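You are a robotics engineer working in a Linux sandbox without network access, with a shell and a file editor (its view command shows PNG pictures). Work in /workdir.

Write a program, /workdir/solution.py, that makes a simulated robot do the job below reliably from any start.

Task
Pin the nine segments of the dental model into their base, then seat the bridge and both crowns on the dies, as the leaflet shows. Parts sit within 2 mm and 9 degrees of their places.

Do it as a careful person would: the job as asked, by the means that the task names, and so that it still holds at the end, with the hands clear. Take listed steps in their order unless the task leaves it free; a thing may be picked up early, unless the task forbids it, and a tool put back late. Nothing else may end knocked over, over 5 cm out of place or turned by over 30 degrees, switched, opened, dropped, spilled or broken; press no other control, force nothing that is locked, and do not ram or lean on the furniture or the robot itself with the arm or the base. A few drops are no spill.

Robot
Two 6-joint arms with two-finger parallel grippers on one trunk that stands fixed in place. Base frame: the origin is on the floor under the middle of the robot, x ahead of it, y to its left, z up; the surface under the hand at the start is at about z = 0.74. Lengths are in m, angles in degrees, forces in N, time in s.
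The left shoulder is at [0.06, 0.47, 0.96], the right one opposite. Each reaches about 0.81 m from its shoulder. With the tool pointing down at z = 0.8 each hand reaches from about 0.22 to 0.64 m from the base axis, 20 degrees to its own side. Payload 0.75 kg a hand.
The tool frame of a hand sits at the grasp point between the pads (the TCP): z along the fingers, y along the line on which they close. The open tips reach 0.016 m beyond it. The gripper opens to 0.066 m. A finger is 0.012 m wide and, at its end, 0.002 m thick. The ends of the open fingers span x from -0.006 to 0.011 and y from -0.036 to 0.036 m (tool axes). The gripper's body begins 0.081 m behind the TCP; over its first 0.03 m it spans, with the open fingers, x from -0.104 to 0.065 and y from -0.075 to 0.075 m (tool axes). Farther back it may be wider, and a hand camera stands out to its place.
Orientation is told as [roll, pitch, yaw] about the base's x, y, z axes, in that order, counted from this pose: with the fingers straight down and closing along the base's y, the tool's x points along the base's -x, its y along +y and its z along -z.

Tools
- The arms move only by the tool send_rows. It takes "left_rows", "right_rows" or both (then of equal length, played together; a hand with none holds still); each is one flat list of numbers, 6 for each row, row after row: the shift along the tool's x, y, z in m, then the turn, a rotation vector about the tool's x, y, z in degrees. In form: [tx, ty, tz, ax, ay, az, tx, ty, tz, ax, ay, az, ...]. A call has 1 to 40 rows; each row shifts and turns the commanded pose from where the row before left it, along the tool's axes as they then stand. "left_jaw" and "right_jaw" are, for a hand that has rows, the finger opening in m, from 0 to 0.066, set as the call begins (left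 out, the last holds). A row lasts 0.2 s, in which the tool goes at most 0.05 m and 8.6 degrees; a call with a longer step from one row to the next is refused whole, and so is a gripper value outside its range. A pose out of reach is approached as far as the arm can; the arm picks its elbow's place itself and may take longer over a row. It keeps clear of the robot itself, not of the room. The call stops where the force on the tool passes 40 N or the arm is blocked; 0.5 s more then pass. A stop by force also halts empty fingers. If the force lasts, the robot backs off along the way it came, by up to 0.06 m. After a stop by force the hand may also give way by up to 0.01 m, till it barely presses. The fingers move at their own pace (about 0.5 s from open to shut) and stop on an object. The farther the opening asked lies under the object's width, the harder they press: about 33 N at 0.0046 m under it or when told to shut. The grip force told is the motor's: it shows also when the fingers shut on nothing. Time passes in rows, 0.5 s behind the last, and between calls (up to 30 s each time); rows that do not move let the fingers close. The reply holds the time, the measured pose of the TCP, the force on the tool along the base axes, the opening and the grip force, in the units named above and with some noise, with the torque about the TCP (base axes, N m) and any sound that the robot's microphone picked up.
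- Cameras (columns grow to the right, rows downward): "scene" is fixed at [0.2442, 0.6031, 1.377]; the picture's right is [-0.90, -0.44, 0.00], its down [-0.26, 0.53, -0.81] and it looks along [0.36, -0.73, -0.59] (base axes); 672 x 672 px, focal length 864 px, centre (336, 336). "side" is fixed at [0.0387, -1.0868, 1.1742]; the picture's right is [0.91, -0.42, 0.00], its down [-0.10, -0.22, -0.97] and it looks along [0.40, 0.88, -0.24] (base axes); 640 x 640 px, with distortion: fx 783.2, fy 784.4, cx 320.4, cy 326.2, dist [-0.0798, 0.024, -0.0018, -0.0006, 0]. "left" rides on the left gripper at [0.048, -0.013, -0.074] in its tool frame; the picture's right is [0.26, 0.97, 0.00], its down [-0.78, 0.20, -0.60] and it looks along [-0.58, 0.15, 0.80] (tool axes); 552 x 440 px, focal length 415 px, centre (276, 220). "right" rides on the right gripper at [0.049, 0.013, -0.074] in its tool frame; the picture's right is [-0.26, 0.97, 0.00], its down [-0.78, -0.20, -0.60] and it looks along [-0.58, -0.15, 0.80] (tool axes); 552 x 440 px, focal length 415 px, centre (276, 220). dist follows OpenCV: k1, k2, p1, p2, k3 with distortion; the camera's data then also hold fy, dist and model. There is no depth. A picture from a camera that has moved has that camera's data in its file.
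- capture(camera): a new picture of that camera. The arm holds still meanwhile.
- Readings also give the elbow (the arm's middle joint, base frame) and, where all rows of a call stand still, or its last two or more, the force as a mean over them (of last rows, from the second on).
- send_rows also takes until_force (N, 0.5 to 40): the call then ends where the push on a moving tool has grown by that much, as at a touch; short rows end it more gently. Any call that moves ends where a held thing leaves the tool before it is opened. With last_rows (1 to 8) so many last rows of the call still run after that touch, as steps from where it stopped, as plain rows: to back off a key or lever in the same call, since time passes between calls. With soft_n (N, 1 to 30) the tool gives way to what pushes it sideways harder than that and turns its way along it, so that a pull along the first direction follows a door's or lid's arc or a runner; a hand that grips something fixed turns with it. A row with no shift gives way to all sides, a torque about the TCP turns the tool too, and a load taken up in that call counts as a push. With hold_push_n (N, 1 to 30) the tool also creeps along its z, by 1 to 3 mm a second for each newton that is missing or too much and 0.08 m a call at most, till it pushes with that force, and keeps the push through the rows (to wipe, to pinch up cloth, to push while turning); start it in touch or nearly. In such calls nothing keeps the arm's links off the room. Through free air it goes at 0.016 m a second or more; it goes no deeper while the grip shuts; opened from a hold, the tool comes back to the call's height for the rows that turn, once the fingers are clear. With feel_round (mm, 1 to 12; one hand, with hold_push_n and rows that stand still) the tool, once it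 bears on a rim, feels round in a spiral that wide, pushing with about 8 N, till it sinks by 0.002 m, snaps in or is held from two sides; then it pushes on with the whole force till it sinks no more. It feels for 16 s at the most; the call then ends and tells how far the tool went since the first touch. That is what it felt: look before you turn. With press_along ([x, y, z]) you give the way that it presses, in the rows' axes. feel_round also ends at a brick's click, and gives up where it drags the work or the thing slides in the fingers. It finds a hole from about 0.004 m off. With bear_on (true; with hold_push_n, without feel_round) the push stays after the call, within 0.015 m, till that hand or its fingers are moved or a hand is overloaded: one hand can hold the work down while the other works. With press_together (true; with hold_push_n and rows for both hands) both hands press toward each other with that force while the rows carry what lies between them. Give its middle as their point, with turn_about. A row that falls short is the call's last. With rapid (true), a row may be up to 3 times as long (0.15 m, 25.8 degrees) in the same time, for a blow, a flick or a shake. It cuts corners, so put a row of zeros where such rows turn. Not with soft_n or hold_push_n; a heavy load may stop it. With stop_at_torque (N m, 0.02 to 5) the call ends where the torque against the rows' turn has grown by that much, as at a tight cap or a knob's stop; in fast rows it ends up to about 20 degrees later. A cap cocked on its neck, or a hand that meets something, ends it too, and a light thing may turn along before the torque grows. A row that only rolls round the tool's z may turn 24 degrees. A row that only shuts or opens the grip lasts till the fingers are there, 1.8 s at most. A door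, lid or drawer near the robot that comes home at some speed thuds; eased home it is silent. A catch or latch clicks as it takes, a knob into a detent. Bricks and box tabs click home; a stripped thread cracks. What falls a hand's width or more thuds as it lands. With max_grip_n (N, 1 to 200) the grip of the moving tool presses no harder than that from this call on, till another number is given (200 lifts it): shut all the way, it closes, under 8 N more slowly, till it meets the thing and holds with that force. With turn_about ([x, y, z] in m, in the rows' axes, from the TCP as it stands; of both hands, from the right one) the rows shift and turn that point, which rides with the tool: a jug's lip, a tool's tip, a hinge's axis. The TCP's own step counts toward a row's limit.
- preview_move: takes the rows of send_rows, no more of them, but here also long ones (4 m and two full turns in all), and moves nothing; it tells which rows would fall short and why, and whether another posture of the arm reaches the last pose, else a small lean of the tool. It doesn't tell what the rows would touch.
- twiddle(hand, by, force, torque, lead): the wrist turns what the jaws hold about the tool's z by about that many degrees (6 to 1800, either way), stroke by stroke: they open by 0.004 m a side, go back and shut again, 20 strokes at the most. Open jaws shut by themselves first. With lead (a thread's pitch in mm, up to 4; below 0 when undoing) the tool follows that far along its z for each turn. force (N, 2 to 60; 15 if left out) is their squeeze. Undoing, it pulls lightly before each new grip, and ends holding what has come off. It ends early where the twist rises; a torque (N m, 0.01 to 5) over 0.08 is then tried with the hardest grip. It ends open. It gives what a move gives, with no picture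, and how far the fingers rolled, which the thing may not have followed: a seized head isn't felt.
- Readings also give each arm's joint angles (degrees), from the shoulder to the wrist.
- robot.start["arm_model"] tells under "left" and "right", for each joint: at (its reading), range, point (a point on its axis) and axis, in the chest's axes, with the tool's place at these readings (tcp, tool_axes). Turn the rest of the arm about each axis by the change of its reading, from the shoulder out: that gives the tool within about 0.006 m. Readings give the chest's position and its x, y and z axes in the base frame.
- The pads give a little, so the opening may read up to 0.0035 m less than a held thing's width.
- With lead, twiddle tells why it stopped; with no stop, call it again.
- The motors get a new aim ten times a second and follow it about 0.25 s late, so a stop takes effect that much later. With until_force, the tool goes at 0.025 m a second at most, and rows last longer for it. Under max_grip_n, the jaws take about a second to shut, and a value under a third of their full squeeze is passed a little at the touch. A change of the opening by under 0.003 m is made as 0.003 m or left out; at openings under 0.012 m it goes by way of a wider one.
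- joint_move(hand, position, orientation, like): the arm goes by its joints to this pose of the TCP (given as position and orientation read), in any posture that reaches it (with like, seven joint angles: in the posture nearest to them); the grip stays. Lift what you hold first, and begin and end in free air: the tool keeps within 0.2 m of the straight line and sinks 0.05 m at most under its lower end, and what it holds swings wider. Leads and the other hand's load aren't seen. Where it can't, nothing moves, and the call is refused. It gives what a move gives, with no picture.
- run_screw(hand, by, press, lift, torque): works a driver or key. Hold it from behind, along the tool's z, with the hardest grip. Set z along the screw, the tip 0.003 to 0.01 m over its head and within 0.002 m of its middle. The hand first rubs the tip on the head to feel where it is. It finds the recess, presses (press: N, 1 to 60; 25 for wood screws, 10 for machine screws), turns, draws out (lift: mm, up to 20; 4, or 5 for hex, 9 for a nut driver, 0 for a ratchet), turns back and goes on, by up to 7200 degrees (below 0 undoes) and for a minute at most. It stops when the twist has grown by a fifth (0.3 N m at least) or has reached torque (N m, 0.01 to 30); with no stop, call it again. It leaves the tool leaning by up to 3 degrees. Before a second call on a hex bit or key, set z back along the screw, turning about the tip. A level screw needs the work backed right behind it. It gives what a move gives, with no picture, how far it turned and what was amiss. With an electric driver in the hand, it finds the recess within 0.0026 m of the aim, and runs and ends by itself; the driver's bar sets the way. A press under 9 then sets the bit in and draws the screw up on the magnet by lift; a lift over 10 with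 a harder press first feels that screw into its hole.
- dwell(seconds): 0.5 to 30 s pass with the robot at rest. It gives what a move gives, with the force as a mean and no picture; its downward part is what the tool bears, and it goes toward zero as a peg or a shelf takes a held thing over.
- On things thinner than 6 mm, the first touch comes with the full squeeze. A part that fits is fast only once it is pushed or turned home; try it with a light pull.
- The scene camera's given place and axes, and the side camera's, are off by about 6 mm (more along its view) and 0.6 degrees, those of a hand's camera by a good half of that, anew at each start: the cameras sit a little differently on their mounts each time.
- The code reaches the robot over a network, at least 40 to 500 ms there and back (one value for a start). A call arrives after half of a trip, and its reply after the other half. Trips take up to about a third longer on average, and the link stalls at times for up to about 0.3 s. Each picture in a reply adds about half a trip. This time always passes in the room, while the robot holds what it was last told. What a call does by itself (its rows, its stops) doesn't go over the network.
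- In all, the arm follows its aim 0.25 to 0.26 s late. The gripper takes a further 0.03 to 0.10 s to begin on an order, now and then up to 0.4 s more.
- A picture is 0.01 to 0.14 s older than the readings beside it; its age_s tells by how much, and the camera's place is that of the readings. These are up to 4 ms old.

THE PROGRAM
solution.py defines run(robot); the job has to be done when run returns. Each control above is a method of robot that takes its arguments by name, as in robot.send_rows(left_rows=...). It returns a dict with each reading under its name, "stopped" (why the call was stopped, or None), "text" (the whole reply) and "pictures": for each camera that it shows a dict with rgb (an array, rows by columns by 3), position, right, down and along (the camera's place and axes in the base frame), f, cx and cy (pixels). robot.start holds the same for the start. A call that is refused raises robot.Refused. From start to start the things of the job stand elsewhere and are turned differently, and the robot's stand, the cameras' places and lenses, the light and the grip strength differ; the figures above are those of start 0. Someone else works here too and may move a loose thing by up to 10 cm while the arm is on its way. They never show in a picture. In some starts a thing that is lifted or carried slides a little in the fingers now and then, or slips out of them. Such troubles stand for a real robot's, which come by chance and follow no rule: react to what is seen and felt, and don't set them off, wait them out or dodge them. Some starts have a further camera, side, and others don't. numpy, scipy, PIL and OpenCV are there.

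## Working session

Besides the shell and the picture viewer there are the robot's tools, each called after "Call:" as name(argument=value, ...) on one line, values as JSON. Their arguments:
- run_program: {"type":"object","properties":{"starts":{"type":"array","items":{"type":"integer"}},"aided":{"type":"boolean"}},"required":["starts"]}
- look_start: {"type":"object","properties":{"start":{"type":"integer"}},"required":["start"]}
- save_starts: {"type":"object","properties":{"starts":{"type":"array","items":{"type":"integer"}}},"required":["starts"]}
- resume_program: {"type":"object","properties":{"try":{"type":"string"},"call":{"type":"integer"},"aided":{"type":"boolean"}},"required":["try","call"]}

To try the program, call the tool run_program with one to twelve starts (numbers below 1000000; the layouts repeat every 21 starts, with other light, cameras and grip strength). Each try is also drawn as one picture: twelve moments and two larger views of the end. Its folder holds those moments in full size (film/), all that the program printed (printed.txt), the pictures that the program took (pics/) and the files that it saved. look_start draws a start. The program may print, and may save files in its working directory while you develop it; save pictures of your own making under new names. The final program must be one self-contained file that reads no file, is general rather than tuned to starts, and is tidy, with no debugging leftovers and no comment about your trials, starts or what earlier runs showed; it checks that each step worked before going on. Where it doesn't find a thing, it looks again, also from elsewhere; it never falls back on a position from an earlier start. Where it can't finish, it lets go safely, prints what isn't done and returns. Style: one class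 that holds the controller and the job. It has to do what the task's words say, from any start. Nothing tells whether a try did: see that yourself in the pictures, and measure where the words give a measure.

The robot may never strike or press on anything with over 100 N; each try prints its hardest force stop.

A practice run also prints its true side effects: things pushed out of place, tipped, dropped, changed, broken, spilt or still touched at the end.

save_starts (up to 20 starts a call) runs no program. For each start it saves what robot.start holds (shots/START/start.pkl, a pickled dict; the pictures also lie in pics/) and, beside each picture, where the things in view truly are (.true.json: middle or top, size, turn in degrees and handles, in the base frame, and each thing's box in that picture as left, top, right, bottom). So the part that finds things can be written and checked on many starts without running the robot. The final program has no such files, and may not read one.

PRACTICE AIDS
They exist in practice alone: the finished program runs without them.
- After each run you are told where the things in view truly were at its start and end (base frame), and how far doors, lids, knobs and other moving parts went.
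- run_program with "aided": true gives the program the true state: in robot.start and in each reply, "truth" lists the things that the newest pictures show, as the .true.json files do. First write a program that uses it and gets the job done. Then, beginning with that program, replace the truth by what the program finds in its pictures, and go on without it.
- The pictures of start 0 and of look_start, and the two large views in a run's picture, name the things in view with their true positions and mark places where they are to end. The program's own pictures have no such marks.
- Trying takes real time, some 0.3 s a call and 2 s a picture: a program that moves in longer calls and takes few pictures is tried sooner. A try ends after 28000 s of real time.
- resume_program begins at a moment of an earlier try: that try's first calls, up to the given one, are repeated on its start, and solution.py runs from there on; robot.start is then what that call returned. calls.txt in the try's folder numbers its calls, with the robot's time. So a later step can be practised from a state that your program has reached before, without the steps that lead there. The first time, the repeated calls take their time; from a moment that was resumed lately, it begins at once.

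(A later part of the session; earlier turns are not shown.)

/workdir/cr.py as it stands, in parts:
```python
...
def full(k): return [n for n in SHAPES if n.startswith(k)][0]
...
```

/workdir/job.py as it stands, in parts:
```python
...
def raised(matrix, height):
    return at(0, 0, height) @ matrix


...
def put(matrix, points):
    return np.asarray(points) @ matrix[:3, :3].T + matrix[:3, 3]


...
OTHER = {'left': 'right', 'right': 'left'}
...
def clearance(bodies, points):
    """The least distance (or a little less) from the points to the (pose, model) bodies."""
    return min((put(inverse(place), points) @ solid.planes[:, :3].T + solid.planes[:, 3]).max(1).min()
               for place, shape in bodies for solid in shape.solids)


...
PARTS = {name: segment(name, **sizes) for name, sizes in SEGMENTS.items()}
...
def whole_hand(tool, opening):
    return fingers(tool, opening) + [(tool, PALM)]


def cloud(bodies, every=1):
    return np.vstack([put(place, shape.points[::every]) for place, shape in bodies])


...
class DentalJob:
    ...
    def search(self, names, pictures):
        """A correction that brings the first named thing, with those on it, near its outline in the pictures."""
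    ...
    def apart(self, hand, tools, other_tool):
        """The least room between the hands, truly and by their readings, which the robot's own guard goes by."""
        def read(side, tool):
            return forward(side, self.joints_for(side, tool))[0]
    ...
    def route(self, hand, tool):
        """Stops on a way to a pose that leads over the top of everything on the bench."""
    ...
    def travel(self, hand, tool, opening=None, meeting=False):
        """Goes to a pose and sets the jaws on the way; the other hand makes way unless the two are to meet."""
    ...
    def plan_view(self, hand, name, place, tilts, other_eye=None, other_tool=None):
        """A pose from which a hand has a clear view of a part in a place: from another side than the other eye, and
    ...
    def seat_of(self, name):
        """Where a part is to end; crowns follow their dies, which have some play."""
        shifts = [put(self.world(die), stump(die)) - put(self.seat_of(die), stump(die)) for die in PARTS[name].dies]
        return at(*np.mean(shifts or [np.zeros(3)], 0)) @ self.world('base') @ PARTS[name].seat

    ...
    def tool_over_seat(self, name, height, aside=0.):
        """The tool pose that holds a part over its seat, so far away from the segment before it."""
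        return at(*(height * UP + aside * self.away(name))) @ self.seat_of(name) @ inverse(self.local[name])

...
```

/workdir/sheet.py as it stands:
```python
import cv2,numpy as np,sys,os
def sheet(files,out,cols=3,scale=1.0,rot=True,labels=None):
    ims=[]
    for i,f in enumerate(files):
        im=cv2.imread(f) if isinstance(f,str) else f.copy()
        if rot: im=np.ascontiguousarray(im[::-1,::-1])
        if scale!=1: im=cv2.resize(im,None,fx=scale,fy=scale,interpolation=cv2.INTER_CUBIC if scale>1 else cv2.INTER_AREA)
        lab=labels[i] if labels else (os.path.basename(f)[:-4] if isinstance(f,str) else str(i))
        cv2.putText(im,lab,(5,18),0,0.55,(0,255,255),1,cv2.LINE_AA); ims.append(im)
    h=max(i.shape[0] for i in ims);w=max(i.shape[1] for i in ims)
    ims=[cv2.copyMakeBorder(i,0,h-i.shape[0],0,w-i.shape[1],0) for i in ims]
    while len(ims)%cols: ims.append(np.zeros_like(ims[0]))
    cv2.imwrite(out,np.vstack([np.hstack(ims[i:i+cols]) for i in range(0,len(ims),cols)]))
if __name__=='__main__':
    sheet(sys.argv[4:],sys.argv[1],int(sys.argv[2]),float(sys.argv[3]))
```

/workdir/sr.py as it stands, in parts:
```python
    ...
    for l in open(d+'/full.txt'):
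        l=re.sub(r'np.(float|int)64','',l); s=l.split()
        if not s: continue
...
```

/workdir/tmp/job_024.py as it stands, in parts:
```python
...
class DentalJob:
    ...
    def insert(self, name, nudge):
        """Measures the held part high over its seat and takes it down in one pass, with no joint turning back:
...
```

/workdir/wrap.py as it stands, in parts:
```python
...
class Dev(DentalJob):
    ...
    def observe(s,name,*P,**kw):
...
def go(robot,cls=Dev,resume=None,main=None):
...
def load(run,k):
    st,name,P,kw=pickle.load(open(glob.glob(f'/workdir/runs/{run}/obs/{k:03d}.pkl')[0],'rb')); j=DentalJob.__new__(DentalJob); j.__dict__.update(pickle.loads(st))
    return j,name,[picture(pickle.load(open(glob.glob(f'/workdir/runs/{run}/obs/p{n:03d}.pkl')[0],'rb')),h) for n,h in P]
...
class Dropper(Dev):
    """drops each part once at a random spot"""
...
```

```bash
cd /workdir; python sr.py 057 | grep "^05\|DROP" | sed 's/## //g; s/(array(\([^)]*\))/\1/g' | cut -c1-900
```

```text
057_start117
 bare@113  DROP(447,-387,743) @157 |r17 r1 t-40 g g w13.1/13.4 LAYI@193 <there is no way to hold the bare ridge segment.> |r11 r0 t39 g w12.7/13.6 e1 e1 e1 e-1 e-1 e-1 e-1 e-1 rel6.2 S[-0.0 0.0 -0.2|0 0 0] <end bare ridge segment 325 [537., -53., 785.], -19.0)>
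 silver@585  DROP(308,-218,744) @628 |r2 r- t30 g w8.0/10.1 <the silver bridge is not in the hand.> e0 e0 e0 e1 e1 e1 e2 e2 e1 e2 e1 e1 e2 e2 e2 e1 e1 e2 e1 e1 e1 e2 e2 e2 <the silver bridge does not go in.> LAYI@932 |r8 r3 t21 g g g g g g g <the fingers get no hold on the silver bridge.> |r21 r3 t-25 g g g w8.0/8.0 LAYI@1166 |r9 r3 t-36 g g g g <gave up silver bridge Error: over budget> <end silver bridge 1296 [ 247., -176., 744.], -15.0)>
 gold@1296  DROP(359,-404,745) @1376 |r3 r17 t-40 g g g g g g w7.4/10.0 LAYI@1435 |r30 r17 t-18 g w9.3/9.9 LAYI@1482 |r30 r17 t-40 g w8.9/9.9 LAYI@1523 |r5 r17 t-18 g w8.0/10.0 LAYI@1569 |r3 r17 t31 g w8.9/10.0 LAYI@1623 |r2 r- t35 g g w9.5/10.1 e-5 rel0.2 S[-0.2 0.1 -0.4|0 -0 -0] <end gold crown 1724 [546., -4., 803.], 150.0)>
 white@1724  DROP(395,-195,744) @1771 SEAR@1796 odd0.09 |r32 r1 t-20 g w8.9/9.9 LAYI@1900 |r3 r17 t-32 g g w8.9/10.0 LAYI@1951 |r2 r- t40 <the white crown is not where it was.> |r2 r- t37 <the white crown is not where it was.> |r2 r- t41 <the white crown is not where it was.> |r3 r- t40 <the white crown is not where it was.> |r3 r- t35 <the white crown is not where it was.> |r2 r- t41 <the white crown is not where it was.> |r2 r- t40 <the white crown is not where it was.> |r2 r- t35 g g w9.7/10.1 e-3 rel2.0 S[0.2 0.3 -0.1|0 0 0] <end white crown 2216 [557., -3., 803.], -5.0)>
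057_start118
 bare@119  DROP(334,-200,743) @170 |r12 r0 t24 g w13.3/13.5 LAYI@203 |r12 r0 t22 g w13.3/13.4 LAYI@244 |r12 r0 t-31 g g g w13.3/13.5 LAYI@307 |r12 r0 t37 g g w13.0/13.7 e2 e2 e2 e-2 rel6.4 S[-0.2 0.5 1.1|-3 0 0] <end bare ridge segment 424 [537., -53., 785.], -20.0)>
 silver@780  DROP(551,-426,744) @820 |r3 r- t24 g g g g w11.0/10.0 g g w11.0/10.0 g w11.0/10.0 <the fingers get no hold on the silver bridge.> |r15 r1 t-27 g g g g g g <the silver bridge is not where it was.> |r11 r3 t-5 <the silver bridge is not where it was.> |r15 r1 t-13 g g w7.5/9.9 LAYI@1137 |r10 r1 t-31 g g w8.1/10.0 LAYI@1188 |r8 r1 t-31 g w7.8/7.0 LAYI@1235 |r11 r3 t-34 g g g w7.8/8.2 LAYI@1290 |r8 r3 t39 g g g g g g g <the fingers get no hold on the silver bridge.> |r12 r1 t-36 <gave up silver bridge Error: over budget> <end silver bridge 1490 [ 425., -433., 744.], -61.0)>
 gold@1490  DROP(564,-439,745) @1539 |r4 r17 t48 g w9.0/10.0 LAYI@1576 |r2 r- t35 g g g w9.3/10.1 e-3 rel2.4 S[0.4 -0.4 -1.9|1 0 0] <end gold crown 1682 [546., -5., 803.], -162.0)>
 white@1682  DROP(301,-61,745) @1732 |l4 r17 t-30 g w9.0/10.0 LAYI@1765 |r2 r- t35 g w9.0/10.1 e-3 rel1.9 S[-0.1 -0.2 -0.2|0 -0 -0] <end white crown 1867 [557., -3., 803.], -77.0)>
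057_start119
 silver@438  DROP(381,22,744) @484 |r10 r- t48 g g w25.4/25.5 e-3 rel1.9 <the silver bridge is not to be seen at its seat.> S[-0.1 -0.1 -0.1|0 1 0] <end silver bridge 584 [538., -53., 803.], -20.0)>
 gold@584  DROP(326,-216,745) @632 |r3 r17 t34 g g w7.4/10.0 LAYI@671 |r30 r17 t-27 g g g g g g g <the fingers get no hold on the gold crown.> |r30 r17 t-28 g g g g g g g <the fingers get no hold on the gold crown.> |r7 r17 t5 g w9.4/9.5 LAYI@1058 |r32 r1 t-17 g w9.0/9.9 LAYI@1105 |r4 r17 t-23 g g g g g w7.8/10.0 LAYI@1222 |r3 r17 t-33 g w9.4/10.0 LAYI@1271 <gave up gold crown Error: over budget> <end gold crown 1296 [ 386., -422., 744.], 161.0)>
 white@1296  DROP(329,-388,744) @1344 |r32 r1 t-13 g g w9.7/9.9 LAYI@1373 |r2 r- t39 g g g w9.0/10.1 e-1 e-3 rel2.4 <the white crown is not to be seen at its seat.> SEAR@1497 odd0.04 odd0.04 <leaflet 11 at 1587 left> odd0.04 odd0.03 <the white crown is nowhere to be seen.> |r32 r1 t-20 <the right hand is held up.> SEAR@1659 odd0.04 <there is no way to hold the white crown.> <there is no way to hold the white crown.> <there is no way to hold the white crown.> <FAILED the white crown could not be fitted> <gave up white crown the white crown could not be fitted> <end white crown 1784 [627., -58., 744.], 91.0)>
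057_start120
 silver@479  DROP(482,-290,744) @527 SEAR@556 odd0.76 |r15 r1 t-22 g w8.9/9.9 LAYI@660 |r10 r1 t-35 g g w6.5/7.0 LAYI@740 |r2 r- t33 g w0.0/10.1 <the silver bridge is not where it was.> |r10 r3 t-18 g w7.6/8.2 LAYI@821 |r9 r3 t2 g w25.4/25.1 LAYI@861 |r2 r- t32 g w9.5/10.1 e-2 rel2.0 S[0.3 0.4 -0.3|-0 0 -0] <end silver bridge 957 [539., -53., 803.], -18.0)>
 gold@957  DROP(540,-427,745) @1026 |r4 r17 t-21 g g w7.8/10.0 LAYI@1067 |r32 r1 t-20 g w8.9/9.9 LAYI@1111 |r7 r17 t22 g g w9.2/9.9 LAYI@1164 |r32 r1 t-19 g w8.6/9.9 LAYI@1210 |r13 r17 t22 g g w9.2/9.7 LAYI@1262 |r32 r1 t-23 g w9.2/9.9 LAYI@1312 |r10 r17 t-28 g w7.8/10.4 LAYI@1353 |r5 r17 t25 g g w9.2/10.0 LAYI@1411 |r32 r1 t-31 g w9.2/10.0 LAYI@1459 |r32 r1 t-22 g g g w8.9/9.9 LAYI@1525 |l6 r17 t21 g g g g g <gave up gold crown Error: over budget> <end gold crown 1666 [279., -58., 745.], -161.0)>
 white@1666  DROP(507,-405,745) @1718 |r3 r17 t-32 g g g w8.9/10.0 LAYI@1759 |r2 r- t35 g g g w9.5/10.1 e-4 rel0.8 S[-0.3 -0.3 -0.3|0 -0 0] <end white crown 1862 [558., -3., 803.], 1.0)>
```

```bash
cd /workdir
cat > solution.py <<'E'
import sys; sys.path.insert(0,'/workdir')
from wrap import *
Dropper.budget=1500
def run(robot): go(robot,Dropper)
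E
```

```text
(no output)
```

Call:
run_program(starts=[6,9,14,17,22,29], aided=true)

```text
start 6: the program ran to its end; ended at 1243 s after 1119 calls; force stops 0; side effects: none; picture: runs/058_start6/film.png
truly, at the start (base frame, m): front teeth segment middle [0.405, 0.154, 0.768], turned -79.0 degrees; canine segment middle [0.411, 0.108, 0.768], turned -79.0 degrees; premolar segment middle [0.397, -0.096, 0.768], turned -71.0 degrees; blue die middle [0.432, -0.2, 0.767], turned -71.0 degrees; green die middle [0.418, 0.074, 0.767], turned -79.0 degrees; purple die middle [0.408, -0.13, 0.767], turned -71.0 degrees; bare ridge segment middle [0.443, -0.232, 0.763], turned -71.0 degrees; red die middle [0.393, 0.201, 0.767], turned -79.0 degrees; back molar segment middle [0.42, -0.164, 0.767], turned -71.0 degrees; gold crown middle [0.564, -0.168, 0.75], turned -115.0 degrees; white crown middle [0.525, -0.249, 0.75], turned -115.0 degrees; silver bridge middle [0.545, -0.209, 0.75], turned -25.0 degrees; die stand middle [0.42, -0.164, 0.751], turned -71.0 degrees; die stand middle [0.406, 0.138, 0.751], turned -79.0 degrees; mixing tile middle [0.544, -0.209, 0.743], turned -115.0 degrees
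truly, at the end (base frame, m): front teeth segment middle [0.517, -0.033, 0.79], turned -75.0 degrees; canine segment middle [0.523, -0.015, 0.79], turned -144.0 degrees; premolar segment middle [0.533, -0.009, 0.79], turned -157.0 degrees; blue die middle [0.546, -0.005, 0.789], turned -168.0 degrees; green die middle [0.558, -0.003, 0.789], turned -176.0 degrees; purple die middle [0.53, -0.05, 0.789], turned -27.0 degrees; bare ridge segment middle [0.537, -0.053, 0.785], turned -19.0 degrees; red die middle [0.546, -0.056, 0.789], turned -12.0 degrees; back molar segment middle [0.56, -0.057, 0.789], turned -3.0 degrees; gold crown middle [0.546, -0.005, 0.803], turned -168.0 degrees; white crown middle [0.557, -0.003, 0.803], turned -175.0 degrees; silver bridge middle [0.538, -0.053, 0.803], turned -19.0 degrees; die stand middle [0.419, -0.164, 0.751], turned -71.0 degrees; die stand middle [0.405, 0.138, 0.751], turned -79.0 degrees; mixing tile middle [0.544, -0.209, 0.743], turned -115.0 degrees
All twelve parts are seated. cpu 269

start 9: the program ran to its end; ended at 1153 s after 1026 calls; force stops 0; side effects: none; picture: runs/058_start9/film.png
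truly, at the start (base frame, m): front teeth segment middle [0.444, 0.137, 0.768], turned -55.0 degrees; canine segment middle [0.468, 0.097, 0.768], turned -55.0 degrees; premolar segment middle [0.393, -0.132, 0.768], turned -66.0 degrees; blue die middle [0.437, -0.232, 0.767], turned -66.0 degrees; green die middle [0.488, 0.069, 0.767], turned -55.0 degrees; purple die middle [0.407, -0.164, 0.767], turned -66.0 degrees; bare ridge segment middle [0.45, -0.263, 0.763], turned -66.0 degrees; red die middle [0.414, 0.175, 0.767], turned -55.0 degrees; back molar segment middle [0.422, -0.197, 0.767], turned -66.0 degrees; gold crown middle [0.596, -0.22, 0.75], turned -100.0 degrees; white crown middle [0.58, -0.308, 0.75], turned -100.0 degrees; silver bridge middle [0.589, -0.264, 0.75], turned -10.0 degrees; die stand middle [0.422, -0.197, 0.751], turned -66.0 degrees; die stand middle [0.451, 0.122, 0.751], turned -55.0 degrees; mixing tile middle [0.588, -0.264, 0.743], turned -100.0 degrees
truly, at the end (base frame, m): front teeth segment middle [0.517, -0.033, 0.79], turned -75.0 degrees; canine segment middle [0.523, -0.015, 0.79], turned -143.0 degrees; premolar segment middle [0.533, -0.009, 0.79], turned -159.0 degrees; blue die middle [0.546, -0.005, 0.789], turned -168.0 degrees; green die middle [0.558, -0.003, 0.789], turned -176.0 degrees; purple die middle [0.53, -0.05, 0.789], turned -27.0 degrees; bare ridge segment middle [0.537, -0.053, 0.785], turned -19.0 degrees; red die middle [0.546, -0.056, 0.789], turned -12.0 degrees; back molar segment middle [0.56, -0.058, 0.789], turned -4.0 degrees; gold crown middle [0.546, -0.005, 0.803], turned -169.0 degrees; white crown middle [0.557, -0.003, 0.803], turned -174.0 degrees; silver bridge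 middle [0.539, -0.053, 0.803], turned -20.0 degrees; die stand middle [0.421, -0.197, 0.751], turned -66.0 degrees; die stand middle [0.451, 0.122, 0.751], turned -55.0 degrees; mixing tile middle [0.588, -0.264, 0.743], turned -100.0 degrees
All twelve parts are seated. cpu 137

start 14: the program ran to its end; ended at 1325 s after 1075 calls; force stops 0; side effects: none; picture: runs/058_start14/film.png
truly, at the start (base frame, m): front teeth segment middle [0.433, 0.151, 0.768], turned -85.0 degrees; canine segment middle [0.434, 0.105, 0.768], turned -85.0 degrees; premolar segment middle [0.452, -0.143, 0.768], turned -63.0 degrees; blue die middle [0.502, -0.24, 0.767], turned -63.0 degrees; green die middle [0.437, 0.07, 0.767], turned -85.0 degrees; purple die middle [0.468, -0.175, 0.767], turned -63.0 degrees; bare ridge segment middle [0.518, -0.27, 0.763], turned -63.0 degrees; red die middle [0.425, 0.2, 0.767], turned -85.0 degrees; back molar segment middle [0.485, -0.207, 0.767], turned -63.0 degrees; gold crown middle [0.596, -0.201, 0.75], turned -78.0 degrees; white crown middle [0.614, -0.289, 0.75], turned -78.0 degrees; silver bridge middle [0.606, -0.244, 0.75], turned 12.0 degrees; die stand middle [0.431, 0.135, 0.751], turned -85.0 degrees; die stand middle [0.485, -0.206, 0.751], turned -63.0 degrees; mixing tile middle [0.605, -0.245, 0.743], turned -78.0 degrees; leaflet middle [0.768, 0.02, 0.873], turned -86.0 degrees
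truly, at the end (base frame, m): front teeth segment middle [0.517, -0.033, 0.79], turned -75.0 degrees; canine segment middle [0.523, -0.015, 0.79], turned -143.0 degrees; premolar segment middle [0.533, -0.009, 0.79], turned -158.0 degrees; blue die middle [0.546, -0.005, 0.789], turned -168.0 degrees; green die middle [0.558, -0.003, 0.789], turned -175.0 degrees; purple die middle [0.53, -0.05, 0.789], turned -27.0 degrees; bare ridge segment middle [0.537, -0.053, 0.785], turned -19.0 degrees; red die middle [0.546, -0.056, 0.789], turned -12.0 degrees; back molar segment middle [0.56, -0.057, 0.789], turned -3.0 degrees; gold crown middle [0.546, -0.005, 0.803], turned -171.0 degrees; white crown middle [0.557, -0.003, 0.803], turned 180.0 degrees; silver bridge middle [0.539, -0.053, 0.803], turned -19.0 degrees; die stand middle [0.431, 0.135, 0.751], turned -85.0 degrees; die stand middle [0.484, -0.207, 0.751], turned -62.0 degrees; mixing tile middle [0.605, -0.244, 0.743], turned -99.0 degrees
All twelve parts are seated. cpu 150

start 17: the program ran to its end; ended at 1074 s after 933 calls; force stops 0; side effects: none; picture: runs/058_start17/film.png
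truly, at the start (base frame, m): front teeth segment middle [0.534, 0.167, 0.768], turned -95.0 degrees; canine segment middle [0.526, 0.12, 0.768], turned -95.0 degrees; premolar segment middle [0.478, -0.121, 0.768], turned -93.0 degrees; blue die middle [0.473, -0.23, 0.767], turned -93.0 degrees; green die middle [0.523, 0.086, 0.767], turned -95.0 degrees; purple die middle [0.476, -0.156, 0.767], turned -93.0 degrees; bare ridge segment middle [0.471, -0.264, 0.763], turned -93.0 degrees; red die middle [0.535, 0.215, 0.767], turned -95.0 degrees; back molar segment middle [0.475, -0.192, 0.767], turned -93.0 degrees; gold crown middle [0.604, -0.188, 0.75], turned -112.0 degrees; white crown middle [0.571, -0.272, 0.75], turned -112.0 degrees; silver bridge middle [0.588, -0.23, 0.75], turned -22.0 degrees; die stand middle [0.529, 0.151, 0.751], turned -95.0 degrees; die stand middle [0.475, -0.192, 0.751], turned -93.0 degrees; mixing tile middle [0.588, -0.23, 0.743], turned -112.0 degrees
truly, at the end (base frame, m): front teeth segment middle [0.517, -0.033, 0.79], turned -75.0 degrees; canine segment middle [0.523, -0.014, 0.79], turned -143.0 degrees; premolar segment middle [0.533, -0.009, 0.79], turned -157.0 degrees; blue die middle [0.546, -0.004, 0.789], turned -168.0 degrees; green die middle [0.558, -0.003, 0.789], turned -176.0 degrees; purple die middle [0.53, -0.05, 0.789], turned -27.0 degrees; bare ridge segment middle [0.537, -0.053, 0.785], turned -20.0 degrees; red die middle [0.546, -0.055, 0.789], turned -12.0 degrees; back molar segment middle [0.56, -0.057, 0.789], turned -4.0 degrees; gold crown middle [0.546, -0.005, 0.803], turned -169.0 degrees; white crown middle [0.557, -0.003, 0.803], turned -176.0 degrees; silver bridge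 middle [0.539, -0.053, 0.803], turned -20.0 degrees; die stand middle [0.474, -0.192, 0.751], turned -92.0 degrees; die stand middle [0.529, 0.151, 0.751], turned -95.0 degrees; mixing tile middle [0.588, -0.23, 0.743], turned -112.0 degrees
All twelve parts are seated. cpu 140

start 22: the program ran to its end; ended at 1145 s after 1122 calls; force stops 0; side effects: none; picture: runs/058_start22/film.png
truly, at the start (base frame, m): front teeth segment middle [0.59, 0.222, 0.768], turned -106.0 degrees; canine segment middle [0.574, 0.178, 0.768], turned -106.0 degrees; premolar segment middle [0.407, -0.116, 0.768], turned -86.0 degrees; blue die middle [0.416, -0.225, 0.767], turned -86.0 degrees; green die middle [0.564, 0.145, 0.767], turned -106.0 degrees; purple die middle [0.41, -0.151, 0.767], turned -86.0 degrees; bare ridge segment middle [0.418, -0.258, 0.763], turned -86.0 degrees; red die middle [0.601, 0.27, 0.767], turned -106.0 degrees; back molar segment middle [0.413, -0.187, 0.767], turned -86.0 degrees; gold crown middle [0.577, -0.194, 0.75], turned -114.0 degrees; white crown middle [0.541, -0.277, 0.75], turned -114.0 degrees; silver bridge middle [0.559, -0.236, 0.75], turned -24.0 degrees; die stand middle [0.413, -0.187, 0.751], turned -86.0 degrees; mixing tile middle [0.559, -0.235, 0.743], turned -114.0 degrees; die stand middle [0.582, 0.207, 0.751], turned -106.0 degrees; leaflet middle [0.773, -0.014, 0.873], turned -87.0 degrees
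truly, at the end (base frame, m): front teeth segment middle [0.517, -0.033, 0.79], turned -75.0 degrees; canine segment middle [0.523, -0.015, 0.79], turned -144.0 degrees; premolar segment middle [0.533, -0.009, 0.79], turned -159.0 degrees; blue die middle [0.546, -0.005, 0.789], turned -168.0 degrees; green die middle [0.558, -0.003, 0.789], turned -176.0 degrees; purple die middle [0.53, -0.05, 0.789], turned -27.0 degrees; bare ridge segment middle [0.537, -0.053, 0.785], turned -19.0 degrees; red die middle [0.546, -0.056, 0.789], turned -12.0 degrees; back molar segment middle [0.56, -0.058, 0.789], turned -4.0 degrees; gold crown middle [0.546, -0.005, 0.803], turned -167.0 degrees; white crown middle [0.557, -0.003, 0.803], turned -173.0 degrees; silver bridge middle [0.538, -0.053, 0.803], turned -18.0 degrees; die stand middle [0.412, -0.187, 0.751], turned -86.0 degrees; die stand middle [0.566, 0.209, 0.751], turned -95.0 degrees; mixing tile middle [0.559, -0.235, 0.743], turned -114.0 degrees
All twelve parts are seated. cpu 202

start 29: the program ran to its end; ended at 1385 s after 1191 calls; force stops 0; side effects: none; picture: runs/058_start29/film.png
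truly, at the start (base frame, m): front teeth segment middle [0.532, 0.205, 0.768], turned -107.0 degrees; canine segment middle [0.515, 0.161, 0.768], turned -107.0 degrees; premolar segment middle [0.433, -0.047, 0.768], turned -85.0 degrees; blue die middle [0.442, -0.156, 0.767], turned -85.0 degrees; green die middle [0.505, 0.128, 0.767], turned -107.0 degrees; purple die middle [0.436, -0.082, 0.767], turned -85.0 degrees; bare ridge segment middle [0.445, -0.189, 0.763], turned -85.0 degrees; red die middle [0.544, 0.252, 0.767], turned -107.0 degrees; back molar segment middle [0.439, -0.118, 0.767], turned -85.0 degrees; gold crown middle [0.512, -0.218, 0.75], turned -87.0 degrees; white crown middle [0.517, -0.308, 0.75], turned -87.0 degrees; silver bridge middle [0.515, -0.263, 0.75], turned 3.0 degrees; die stand middle [0.524, 0.19, 0.751], turned -107.0 degrees; die stand middle [0.439, -0.118, 0.751], turned -85.0 degrees; mixing tile middle [0.515, -0.263, 0.743], turned -87.0 degrees
truly, at the end (base frame, m): front teeth segment middle [0.517, -0.033, 0.79], turned -75.0 degrees; canine segment middle [0.523, -0.015, 0.79], turned -144.0 degrees; premolar segment middle [0.533, -0.009, 0.79], turned -157.0 degrees; blue die middle [0.546, -0.004, 0.789], turned -168.0 degrees; green die middle [0.558, -0.003, 0.789], turned -176.0 degrees; purple die middle [0.53, -0.05, 0.789], turned -27.0 degrees; bare ridge segment middle [0.537, -0.053, 0.785], turned -19.0 degrees; red die middle [0.546, -0.056, 0.789], turned -12.0 degrees; back molar segment middle [0.56, -0.057, 0.789], turned -4.0 degrees; gold crown middle [0.546, -0.005, 0.803], turned -168.0 degrees; white crown middle [0.557, -0.003, 0.803], turned -176.0 degrees; silver bridge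 middle [0.539, -0.053, 0.803], turned -19.0 degrees; die stand middle [0.438, -0.118, 0.751], turned -84.0 degrees; die stand middle [0.525, 0.19, 0.751], turned -107.0 degrees; mixing tile middle [0.515, -0.263, 0.743], turned -87.0 degrees
All twelve parts are seated. cpu 162
```

```bash
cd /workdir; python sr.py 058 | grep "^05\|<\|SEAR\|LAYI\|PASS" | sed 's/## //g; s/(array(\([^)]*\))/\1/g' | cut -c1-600
```

```text
058_start14
 gold@903 TURN@909 <moved 921 white crown [ 610., -290., 750.], -84.0) -> [ 606. -289. 75> <moved 922 white crown [ 606., -289., 750.], -88.0) -> [ 602. -289. 75> <moved 923 white crown [ 602., -289., 750.], -93.0) -> [ 598. -288. 75> |r2 r- t35 g g w9.4/10.0 e-3 rel1.8 S[0.9 -0.2 -1.9|1 1 -0]
058_start17
058_start22
 canine@129 |l5 r- t40 g w6.0/7.2 LAYI@156 |l10 r0 t46 g w13.2/13.4 PASS@204 g g w5.8/7.1 e-3 rel3.9 S[-0.2 0.1 0.1|-0 -0 -0]
058_start29
 gold@892 |r2 r- t35 g w9.3/10.1 e-2 rel1.6 <the gold crown is not to be seen at its seat.> S[0.6 -0.0 -0.2|0 1 -0]
 white@979 |r2 r- t40 <the white crown is not where it was.> SEAR@1021 odd0.09 |r2 r- t45 g g w9.3/10.0 e-3 rel1.8 S[0.0 0.3 -0.1|-0 0 -0]
058_start6
 front@49 |l5 r- t35 g w5.5/6.5 <a pose is out of the left arm's reach.> LAYI@124 |l10 r4 t35 g w41.3/41.5 PASS@167 g g w4.2/4.9 e-2 e-2 rel3.7 S[0.1 0.0 -0.2|1 1 1]
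058_start9
 green@616 |l6 r- t45 g w5.7/6.2 e1 e0 e-3 rel4.6 <the green die is not to be seen at its seat.> S[-0.2 -0.1 -0.1|-0 0 -1]
```

```bash
cd /workdir && f(){ awk "/^== $2 /{p=1;next} /^== /{p=0} p" runs/$1/full.txt | grep -v "^    m[0-9]" | sed -E 's/np.(float|int)64//g; s/([0-9]\.[0-9][0-9])[0-9]+/\1/g; s/ +/ /g' | cut -c1-130; }; echo 22; f 058_start22 canine | head -26; echo 6; f 058_start6 front | head -48
```

```text
22
 o45 c134l left 0.90/403 [ 0.5 -0.2 -1.2] [0.1 0.2 0.2] 0.3s
 shown canine 0.92/67
 cost 5.01
 plan left 5.01 None 7.20 [(30.0), (40.0)] [(-7.0), (40.0)]
 o46 c140l left 0.82/349 [ 0.4 0.4 -1.4] [ 0.3 -0.1 -0. ] 0.3s
 shown canine 0.82/128
 o47 c145l left 0.73/376 [ 0.4 -0.5 0. ] [-0. -0.1 -0.1] 0.2s
 shown canine 0.88/131
 o48 c151l left 0.76/384 [ 0.6 -0.2 0.2] [-0.1 -0.2 -0.1] 0.3s
 shown canine 0.90/133
 grip miss [ 0.24 0.12 -0.48]
 width 6.0 7.20 0
 o49 c156l left 0.68/195 [-0.1 0.5 0.1] [ 0.1 -0.1 0.1] 0.2s
 o50 c156l canine 0.88/135 [-0.4 1.3 1.6] [-0.3 -2.7 0.5] 0.2s
 carry 37.27 54001.11
 ## laying canine segment 156
 lay 13.18 0 [360. 300. 743.7] -20.91
 tried c176 60 18s [((0), (38.7)), ((0), (38.5)), ((0), (36.2)), ((1), (25.4))] [367. 297. 744.] true (array([371., 298., 744.]), 
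 tried c182 8 2s [((0), (38.7)), ((0), (37.5)), ((1), (17.4)), ((1), (17.1))] [367. 297. 744.] true (array([371., 298., 744.]), 15
 o51 c182l canine 0.83/112 [ 0.9 -0.2 -0.2] [ 0.1 -0.9 0.4] 0.2s
 cost 9.72
 plan left 9.72 0 13.41 [(-117.0), (46.0)] [(33.0), (137.0)]
 o52 c190l canine 0.90/108 [-1.4 0. 0.5] [0. 1.8 0.1] 0.2s
 shown canine 0.90/108
 o53 c193l canine 0.88/94 [-0.4 -0.1 0.4] [ 0. 0.1 -0.3] 0.2s
 shown canine 0.88/94
6
 o19 c55l left 0.93/570 [-0.3 0.6 -1.3] [0.2 0.1 0. ] 0.4s
 shown front 0.91/136
 cost 5.40
 plan left 5.40 None 6.49 [(-59.0), (35.0)] [(-56.0), (35.0)]
 o20 c61l left 0.95/294 [-0.1 -0.5 -0.3] [-0.3 0.3 0.1] 0.3s
 shown front 0.90/122
 o21 c64l left 0.93/280 [-0.1 -0. -0.3] [-0. 0. -0.1] 0.3s
 shown front 0.88/164
 o22 c70l left 0.90/299 [-0.1 0.2 -0.3] [ 0.1 -0. 0.1] 0.3s
 shown front 0.85/189
 grip miss [-0.61 0.55 -0.67]
 width 5.5 6.49 0
 o23 c75l left 0.99/245 [-0.2 -0.4 0.2] [-0.1 0.1 -0. ] 0.2s
 o24 c75l front 0.92/147 [ 1.6 0.4 -0.6] [ 1.2 -3.3 1.4] 0.2s
 carry 5.14 inf
 o25 c88r base 0.97/243 [-1.2 -0.8 0.8] [ 0.2 -0.2 0.1] 0.2s
 o26 c87l base FAIL 0.07/1 [0. 0. 0.] [0. 0. 0.] 0.2s
 o27 c87l+88r front 0.93/237 [ 0.9 -0.4 -0.6] [ 1. -2.3 2.9] 0.5s
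 at seat [-2.21 -0.22 30.03] [ 0.84 -2.32 2.87]
 aim 4.0 [-2.39 1.99] [3.11 3.19] height 0.3
 aim 4 [-1.06 0.25] [1.09 1.04] height 6.0
 o28 c100r base 0.97/224 [ 0. -0.2 -0.2] [-0. -0. -0.] 0.2s
 o29 c99l base 1.00/27 [ 0.6 0.4 -0. ] [-0. 0. 0.] 0.2s
 o30 c99l+100r front 0.89/229 [-0.2 -0.2 0.2] [-0.2 0.1 0.4] 0.5s
 at seat [ 1.48 0.03 14.85] [-0.31 -0.4 -0.07]
 aim 0.0 [-0.36 -0.77] [0.85 0.85] height 3.3
 aim 2.63 [0.37 0.06] [0.38 0.4 ] height 6.5
 aim 3.06 [-0.38 0.43] [0.58 0.59] height 1.7
 aim 2.86 [-0.57 0.75] [0.95 0.96] height 4.5
 o31 c119r base 0.97/225 [ 0.1 -0.1 0.1] [ 0. -0. 0.] 0.2s
 o32 c118l base 1.00/24 [-0.1 -0.1 -0.4] [ 0.1 0.1 -0.1] 0.2s
 o33 c118l+119r front 0.85/233 [ 0.8 -0.3 -0.6] [ 0.8 -2.5 2. ] 0.5s
 at seat [ 1.99 0.1 14.21] [ 0.73 -2.89 1.77]
 aim 0.0 [-0.04 -1.91] [1.91 1.73] height 2.4
Trying again: a pose is out of the left arm's reach.
 o34 c124l front 0.85/151 [ 1. 0.5 -0.9] [ 0.2 -1.1 -0.4] 0.5s
 carry inf 54002.85
 ## laying front teeth segment 124
 lay 8.72 4 [270. 120. 750.15] -39.60
 tried c143 120 42s [((4), (71.7)), ((4), (71.5)), ((4), (70.7)), ((4), (44.2))] [291. 116. 750.] true (array([292., 122., 750.]),
 tried c147 16 5s [((4), (74.8)), ((4), (72.0)), ((4), (71.6)), ((4), (71.2))] [292. 117. 751.] true (array([292., 122., 750.]), 1
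 o35 c147l front 0.91/176 [-0.2 -1.2 -0.4] [ 0. -0. -0.] 0.3s
 cost 10.14
 plan left 10.14 4 41.52 [(-146.0), (35.0)] [(13.0), (125.0)]
 o36 c153l front 0.89/265 [-0.7 1.6 0.3] [0.7 0.3 0.5] 0.3s
 shown front 0.89/265
 o37 c156l front 0.85/247 [-0.2 0.5 -0.3] [-0.1 -0.1 0.1] 0.2s
 shown front 0.85/247
```

```bash
cd /workdir && f(){ awk "/^== $2 /{p=1;next} /^== /{p=0} p" runs/$1/full.txt | grep -v "^    m[0-9]" | sed -E 's/np.(float|int)64//g; s/([0-9]\.[0-9][0-9])[0-9]+/\1/g; s/ +/ /g' | cut -c1-130; }; echo 29g; f 058_start29 gold | tail -16; echo 29w; f 058_start29 white | head -40; echo 9; f 058_start9 green | tail -16
```

```text
29g
 room 0.0
 o287 c959l base FAIL 0.00/0 [0. 0. 0.] [0. 0. 0.] 0.2s
 o288 c958r base 0.53/344 [0.2 0.2 0.1] [-0. 0. -0.] 0.3s
 o289 c958r+959l gold 0.78/31 [0.1 0. 0. ] [-0.1 0.2 -0. ] 0.2s
 at seat [ 0.97 -1.14 1.63] [-0.17 0.44 0.31]
 free 1.62
 o290 c965l base FAIL 0.00/0 [0. 0. 0.] [0. 0. 0.] 0.2s
 o291 c965l gold FAIL 0.00/0 [0. 0. 0.] [0. 0. 0.] 0.0s
 o292 c965l gold FAIL 0.00/0 [0. 0. 0.] [0. 0. 0.] 0.0s
 o293 c965l gold FAIL 0.00/0 [0. 0. 0.] [0. 0. 0.] 0.0s
Trying again: the gold crown is not to be seen at its seat.
 o294 c971r base 0.73/731 [-0.8 -0.1 0.7] [-0.3 0.2 0.1] 0.4s
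 shown gold 0.76/29
 o295 c979l base 0.78/554 [ 1.6 -1.1 0. ] [-0.3 0. 0.1] 0.7s
 o296 c979l gold 0.61/29 [ 0.7 -0.3 -0.2] [ 0.1 0.5 -0. ] 0.2s
 SEATED gold crown [ 0.58 -0.03 -0.25] [ 0.14 0.51 -0.04]
29w
 o297 c985r tile 0.95/249 [ 0.2 -0.2 -0.3] [ 0.1 0. -0.1] 0.2s
 shown white 0.90/38
 cost 1.99
 plan right 1.99 None 10.02 [(119.0), (40.0)] [(29.0), (40.0)]
 o298 c991r tile 0.66/199 [ 0.1 -0. -0.1] [-0.1 -0.2 0.1] 0.1s
 shown white 0.00/56
Trying again: the white crown is not where it was.
 o299 c1001r tile 0.77/250 [-0. -0. -0.] [ 0.2 0.2 -0.1] 0.2s
 shown white 0.00/38
 o300 c1008r tile 0.91/177 [-1.3 -0.5 -0.1] [-0.1 -0. -2.7] 0.2s
 o301 c1015r tile 0.77/250 [-0.3 1.2 -1. ] [ 0.1 -0.1 -0. ] 0.2s
 shown white 0.00/38
 o302 c1021r base 0.72/687 [-0.8 0.4 0.7] [-0.3 0.1 0. ] 0.5s
 shown white 0.14/28
 ## searching white crown 1021
 odd [ 514. -274. 751.] 0.09
 tried c1100 45 9s [(None, (19.9)), (None, (18.6)), (None, (17.9)), (None, (17.6))] [ 515. -276. 750.] true (array([ 512., -278., 
 tried c1104 6 1s [(None, (21.9)), (None, (21.6)), ((17), (9.6)), ((1), (9.3))] [ 516. -277. 750.] true (array([ 512., -278., 750.
 o303 c1104r white 0.86/37 [0.1 0.1 0. ] [-0.2 -0.6 -0.1] 0.1s
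 cost 2.18
 plan right 2.18 None 10.04 [(114.0), (45.0)] [(24.0), (45.0)]
 o304 c1111r white 0.96/73 [ 0.2 0.5 -0. ] [ 1.1 0.2 -0.1] 0.1s
 shown white 0.96/73
 o305 c1114r white 0.78/72 [-0.2 0.1 -0.5] [0.1 0.8 0.1] 0.1s
 shown white 0.78/72
 o306 c1124r white 0.76/71 [ 0.1 -0.3 0.1] [ 0.1 -0.2 0.1] 0.2s
 shown white 0.76/71
 grip miss [-1.05 -0.52 -1.6 ]
 o307 c1133r white 0.77/72 [ 0. 0.7 -0. ] [-0. -0.3 0.1] 0.1s
 shown white 0.77/72
 grip miss [-0.48 0.77 -0.57]
 width 9.29 10.04 0
 o308 c1138r white 0.88/49 [ 0.3 -1. 0.2] [ 0.1 -0.7 -0. ] 0.1s
 carry 2.23 inf
 o309 c1151l base 0.79/479 [ 1.6 -1.2 0.2] [-0.3 0. 0.3] 0.5s
 o310 c1150r base 0.84/152 [-0.1 1.7 -0.3] [-0.3 -0. -0. ] 0.2s
 o311 c1150r+1151l white 0.71/64 [-0.3 -0.1 -0.2] [-0. 0. 0.1] 0.2s
 at seat [-1.03 -2.43 24.83] [-0.29 -0.36 0.2 ]
 aim 4.0 [ 0.61 -0.32] [0.56] height 4.0
 aim 2.07 [ 0.95 -0.17] [0.82] height 2.5
9
 at seat [-0.29 0.18 4.69] [ 0.39 0.35 -1.19]
 o195 c693r base 0.81/49 [-0. -0. -0.] [-0. 0. 0.] 0.4s
 o196 c692l base 0.85/353 [ 0.5 -0.1 -0.2] [ 0.1 -0.1 0. ] 0.3s
 o197 c692l+693r green 0.84/122 [ 0.3 0.2 -0.2] [ 1. -0.7 -0.6] 0.2s
 at seat [-0.32 1.47 4.61] [ 1.57 -0.32 -1.45]
 free 4.60
 o198 c699r base 0.85/50 [-0.2 0. -0.1] [-0. 0. 0.] 0.3s
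 o199 c699r green FAIL 0.00/0 [0. 0. 0.] [0. 0. 0.] 0.0s
 o200 c699r green FAIL 0.00/0 [0. 0. 0.] [0. 0. 0.] 0.0s
 o201 c699r green FAIL 0.00/0 [0. 0. 0.] [0. 0. 0.] 0.1s
Trying again: the green die is not to be seen at its seat.
 o202 c708r base 0.71/576 [ 0.7 0.4 -0.2] [ 0.1 -0.2 -0.3] 0.5s
 shown green 0.92/55
 o203 c714l base 0.88/388 [-0.3 1.4 -1.1] [ 0.1 -0. 0.1] 0.6s
 o204 c714l green 0.93/47 [-0.2 -0.1 -0.1] [-0. 0.3 -0.9] 0.2s
 SEATED green die [-0.16 -0.06 -0.1 ] [-0.04 0.25 -0.88]
```

```bash
cd /workdir && python - <<'E'
import pickle,cv2,numpy as np
from sheet import sheet
ims=[];L=[]
for d,ns in (('058_start29',(959,965,985,991)),('058_start9',(693,699))):
    for n in ns:
        ims.append(pickle.load(open(f'runs/{d}/obs/p{n:03d}.pkl','rb'))['rgb'][...,::-1].copy()); L.append(f'{d[-2:]}:{n}')
sheet(ims,'tmp/a.png',3,.9,labels=L)
log=pickle.load(open('runs/058_start29/calls.pkl','rb'))
for n,k,kw,r in log:
    if 980<=n<=1002 and r.get('truth'):
        print(n,k,[(t['name'],t.get('centre'),t.get('yaw')) for t in r['truth'] if 'white' in t['name']])
E
```

```text
980 joint_move [('white crown', [0.517, -0.308, 0.75], -87.0)]
981 joint_move [('white crown', [0.517, -0.308, 0.75], -87.0)]
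982 joint_move [('white crown', [0.517, -0.308, 0.75], -87.0)]
983 joint_move [('white crown', [0.517, -0.308, 0.75], -87.0)]
984 dwell [('white crown', [0.517, -0.308, 0.75], -87.0)]
985 capture [('white crown', [0.517, -0.308, 0.75], -87.0)]
986 joint_move [('white crown', [0.517, -0.308, 0.75], -87.0)]
987 joint_move [('white crown', [0.517, -0.308, 0.75], -87.0)]
988 send_rows [('white crown', [0.517, -0.308, 0.75], -87.0)]
989 joint_move [('white crown', [0.512, -0.28, 0.75], -86.0)]
990 dwell [('white crown', [0.512, -0.278, 0.75], -86.0)]
991 capture [('white crown', [0.512, -0.278, 0.75], -86.0)]
992 send_rows [('white crown', [0.512, -0.278, 0.75], -86.0)]
993 joint_move [('white crown', [0.512, -0.278, 0.75], -86.0)]
994 joint_move [('white crown', [0.512, -0.278, 0.75], -86.0)]
995 joint_move [('white crown', [0.512, -0.278, 0.75], -86.0)]
996 joint_move [('white crown', [0.512, -0.278, 0.75], -86.0)]
997 joint_move [('white crown', [0.512, -0.278, 0.75], -86.0)]
998 send_rows [('white crown', [0.512, -0.278, 0.75], -86.0)]
999 joint_move [('white crown', [0.512, -0.278, 0.75], -86.0)]
1000 dwell [('white crown', [0.512, -0.278, 0.75], -86.0)]
1001 capture [('white crown', [0.512, -0.278, 0.75], -86.0)]
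1002 joint_move [('white crown', [0.512, -0.278, 0.75], -86.0)]
```

View /workdir/tmp/a.png

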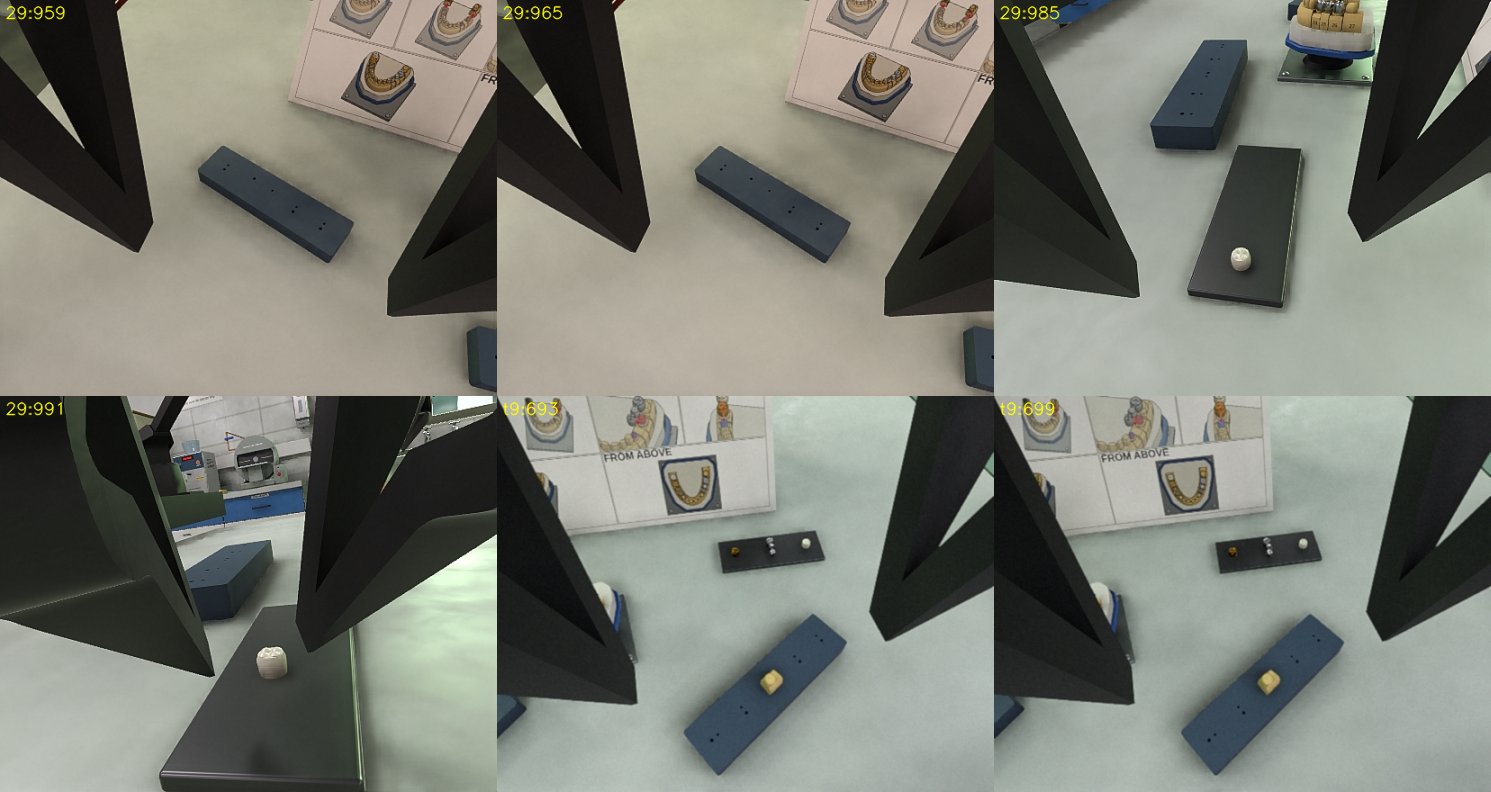

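```bash
cd /workdir
grep -c "base FAIL 0.00/0" runs/05[468]*/full.txt | grep -v ":0" | head -20; cat > t16.py <<'E'
from wrap import *
import re
for run,part in (('058_start29','gold'),('058_start9','green')):
    L=open(f'runs/{run}/full.txt').read().split('== '+part)[1].split('\n')
    i=[k for k,l in enumerate(L) if 'carry' in l][0]; k=int(re.match(r'  o(\d+)',L[i-1]).group(1))
    j,name,P=load(run,k); j.observe(name,*P); hand=j.hand; other=OTHER[hand]
    tool=j.tool_over_seat(name,2); eye=put(tool,j.local[hand+' camera'][:3,3])
    view=j.plan_view(other,name,raised(j.seat_of(name),2),(5,18,30),eye,tool)
    stops=j.route(hand,j.tool_over_seat(name,PARTS[name].depth+22,5))
    print(run,view[:3,3].round(),j.apart(hand,[tool,raised(tool,45)],view))
    for s in stops: print(s[:3,3].round(),[round(clearance(whole_hand(s,w),cloud(whole_hand(view,66),6))) for w in (66,30,10)])
E
python t16.py
```

```text
runs/054_start31/full.txt:1
runs/054_start32/full.txt:1
runs/054_start34/full.txt:1
runs/054_start35/full.txt:1
runs/054_start36/full.txt:4
runs/054_start39/full.txt:1
runs/056_start113/full.txt:2
runs/056_start114/full.txt:1
runs/056_start116/full.txt:1
runs/058_start14/full.txt:2
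runs/058_start29/full.txt:5
058_start29 [557.  93. 843.] 29.60527974886827
[ 518. -218.  847.] [174, 174, 174]
[ 539. -158.  848.] [126, 126, 126]
[555. -88. 847.] [85, 85, 85]
[551.  -4. 848.] [22, 22, 22]
058_start9 [484. -99. 877.] 30.58059470184014
[480.  61. 868.] [8, 8, 8]
[483.  52. 865.] [23, 23, 23]
[490.  30. 864.] [27, 29, 29]
[513.   7. 866.] [38, 38, 38]
[558.  -1. 868.] [37, 37, 37]
[558.  -1. 853.] [36, 36, 36]
```

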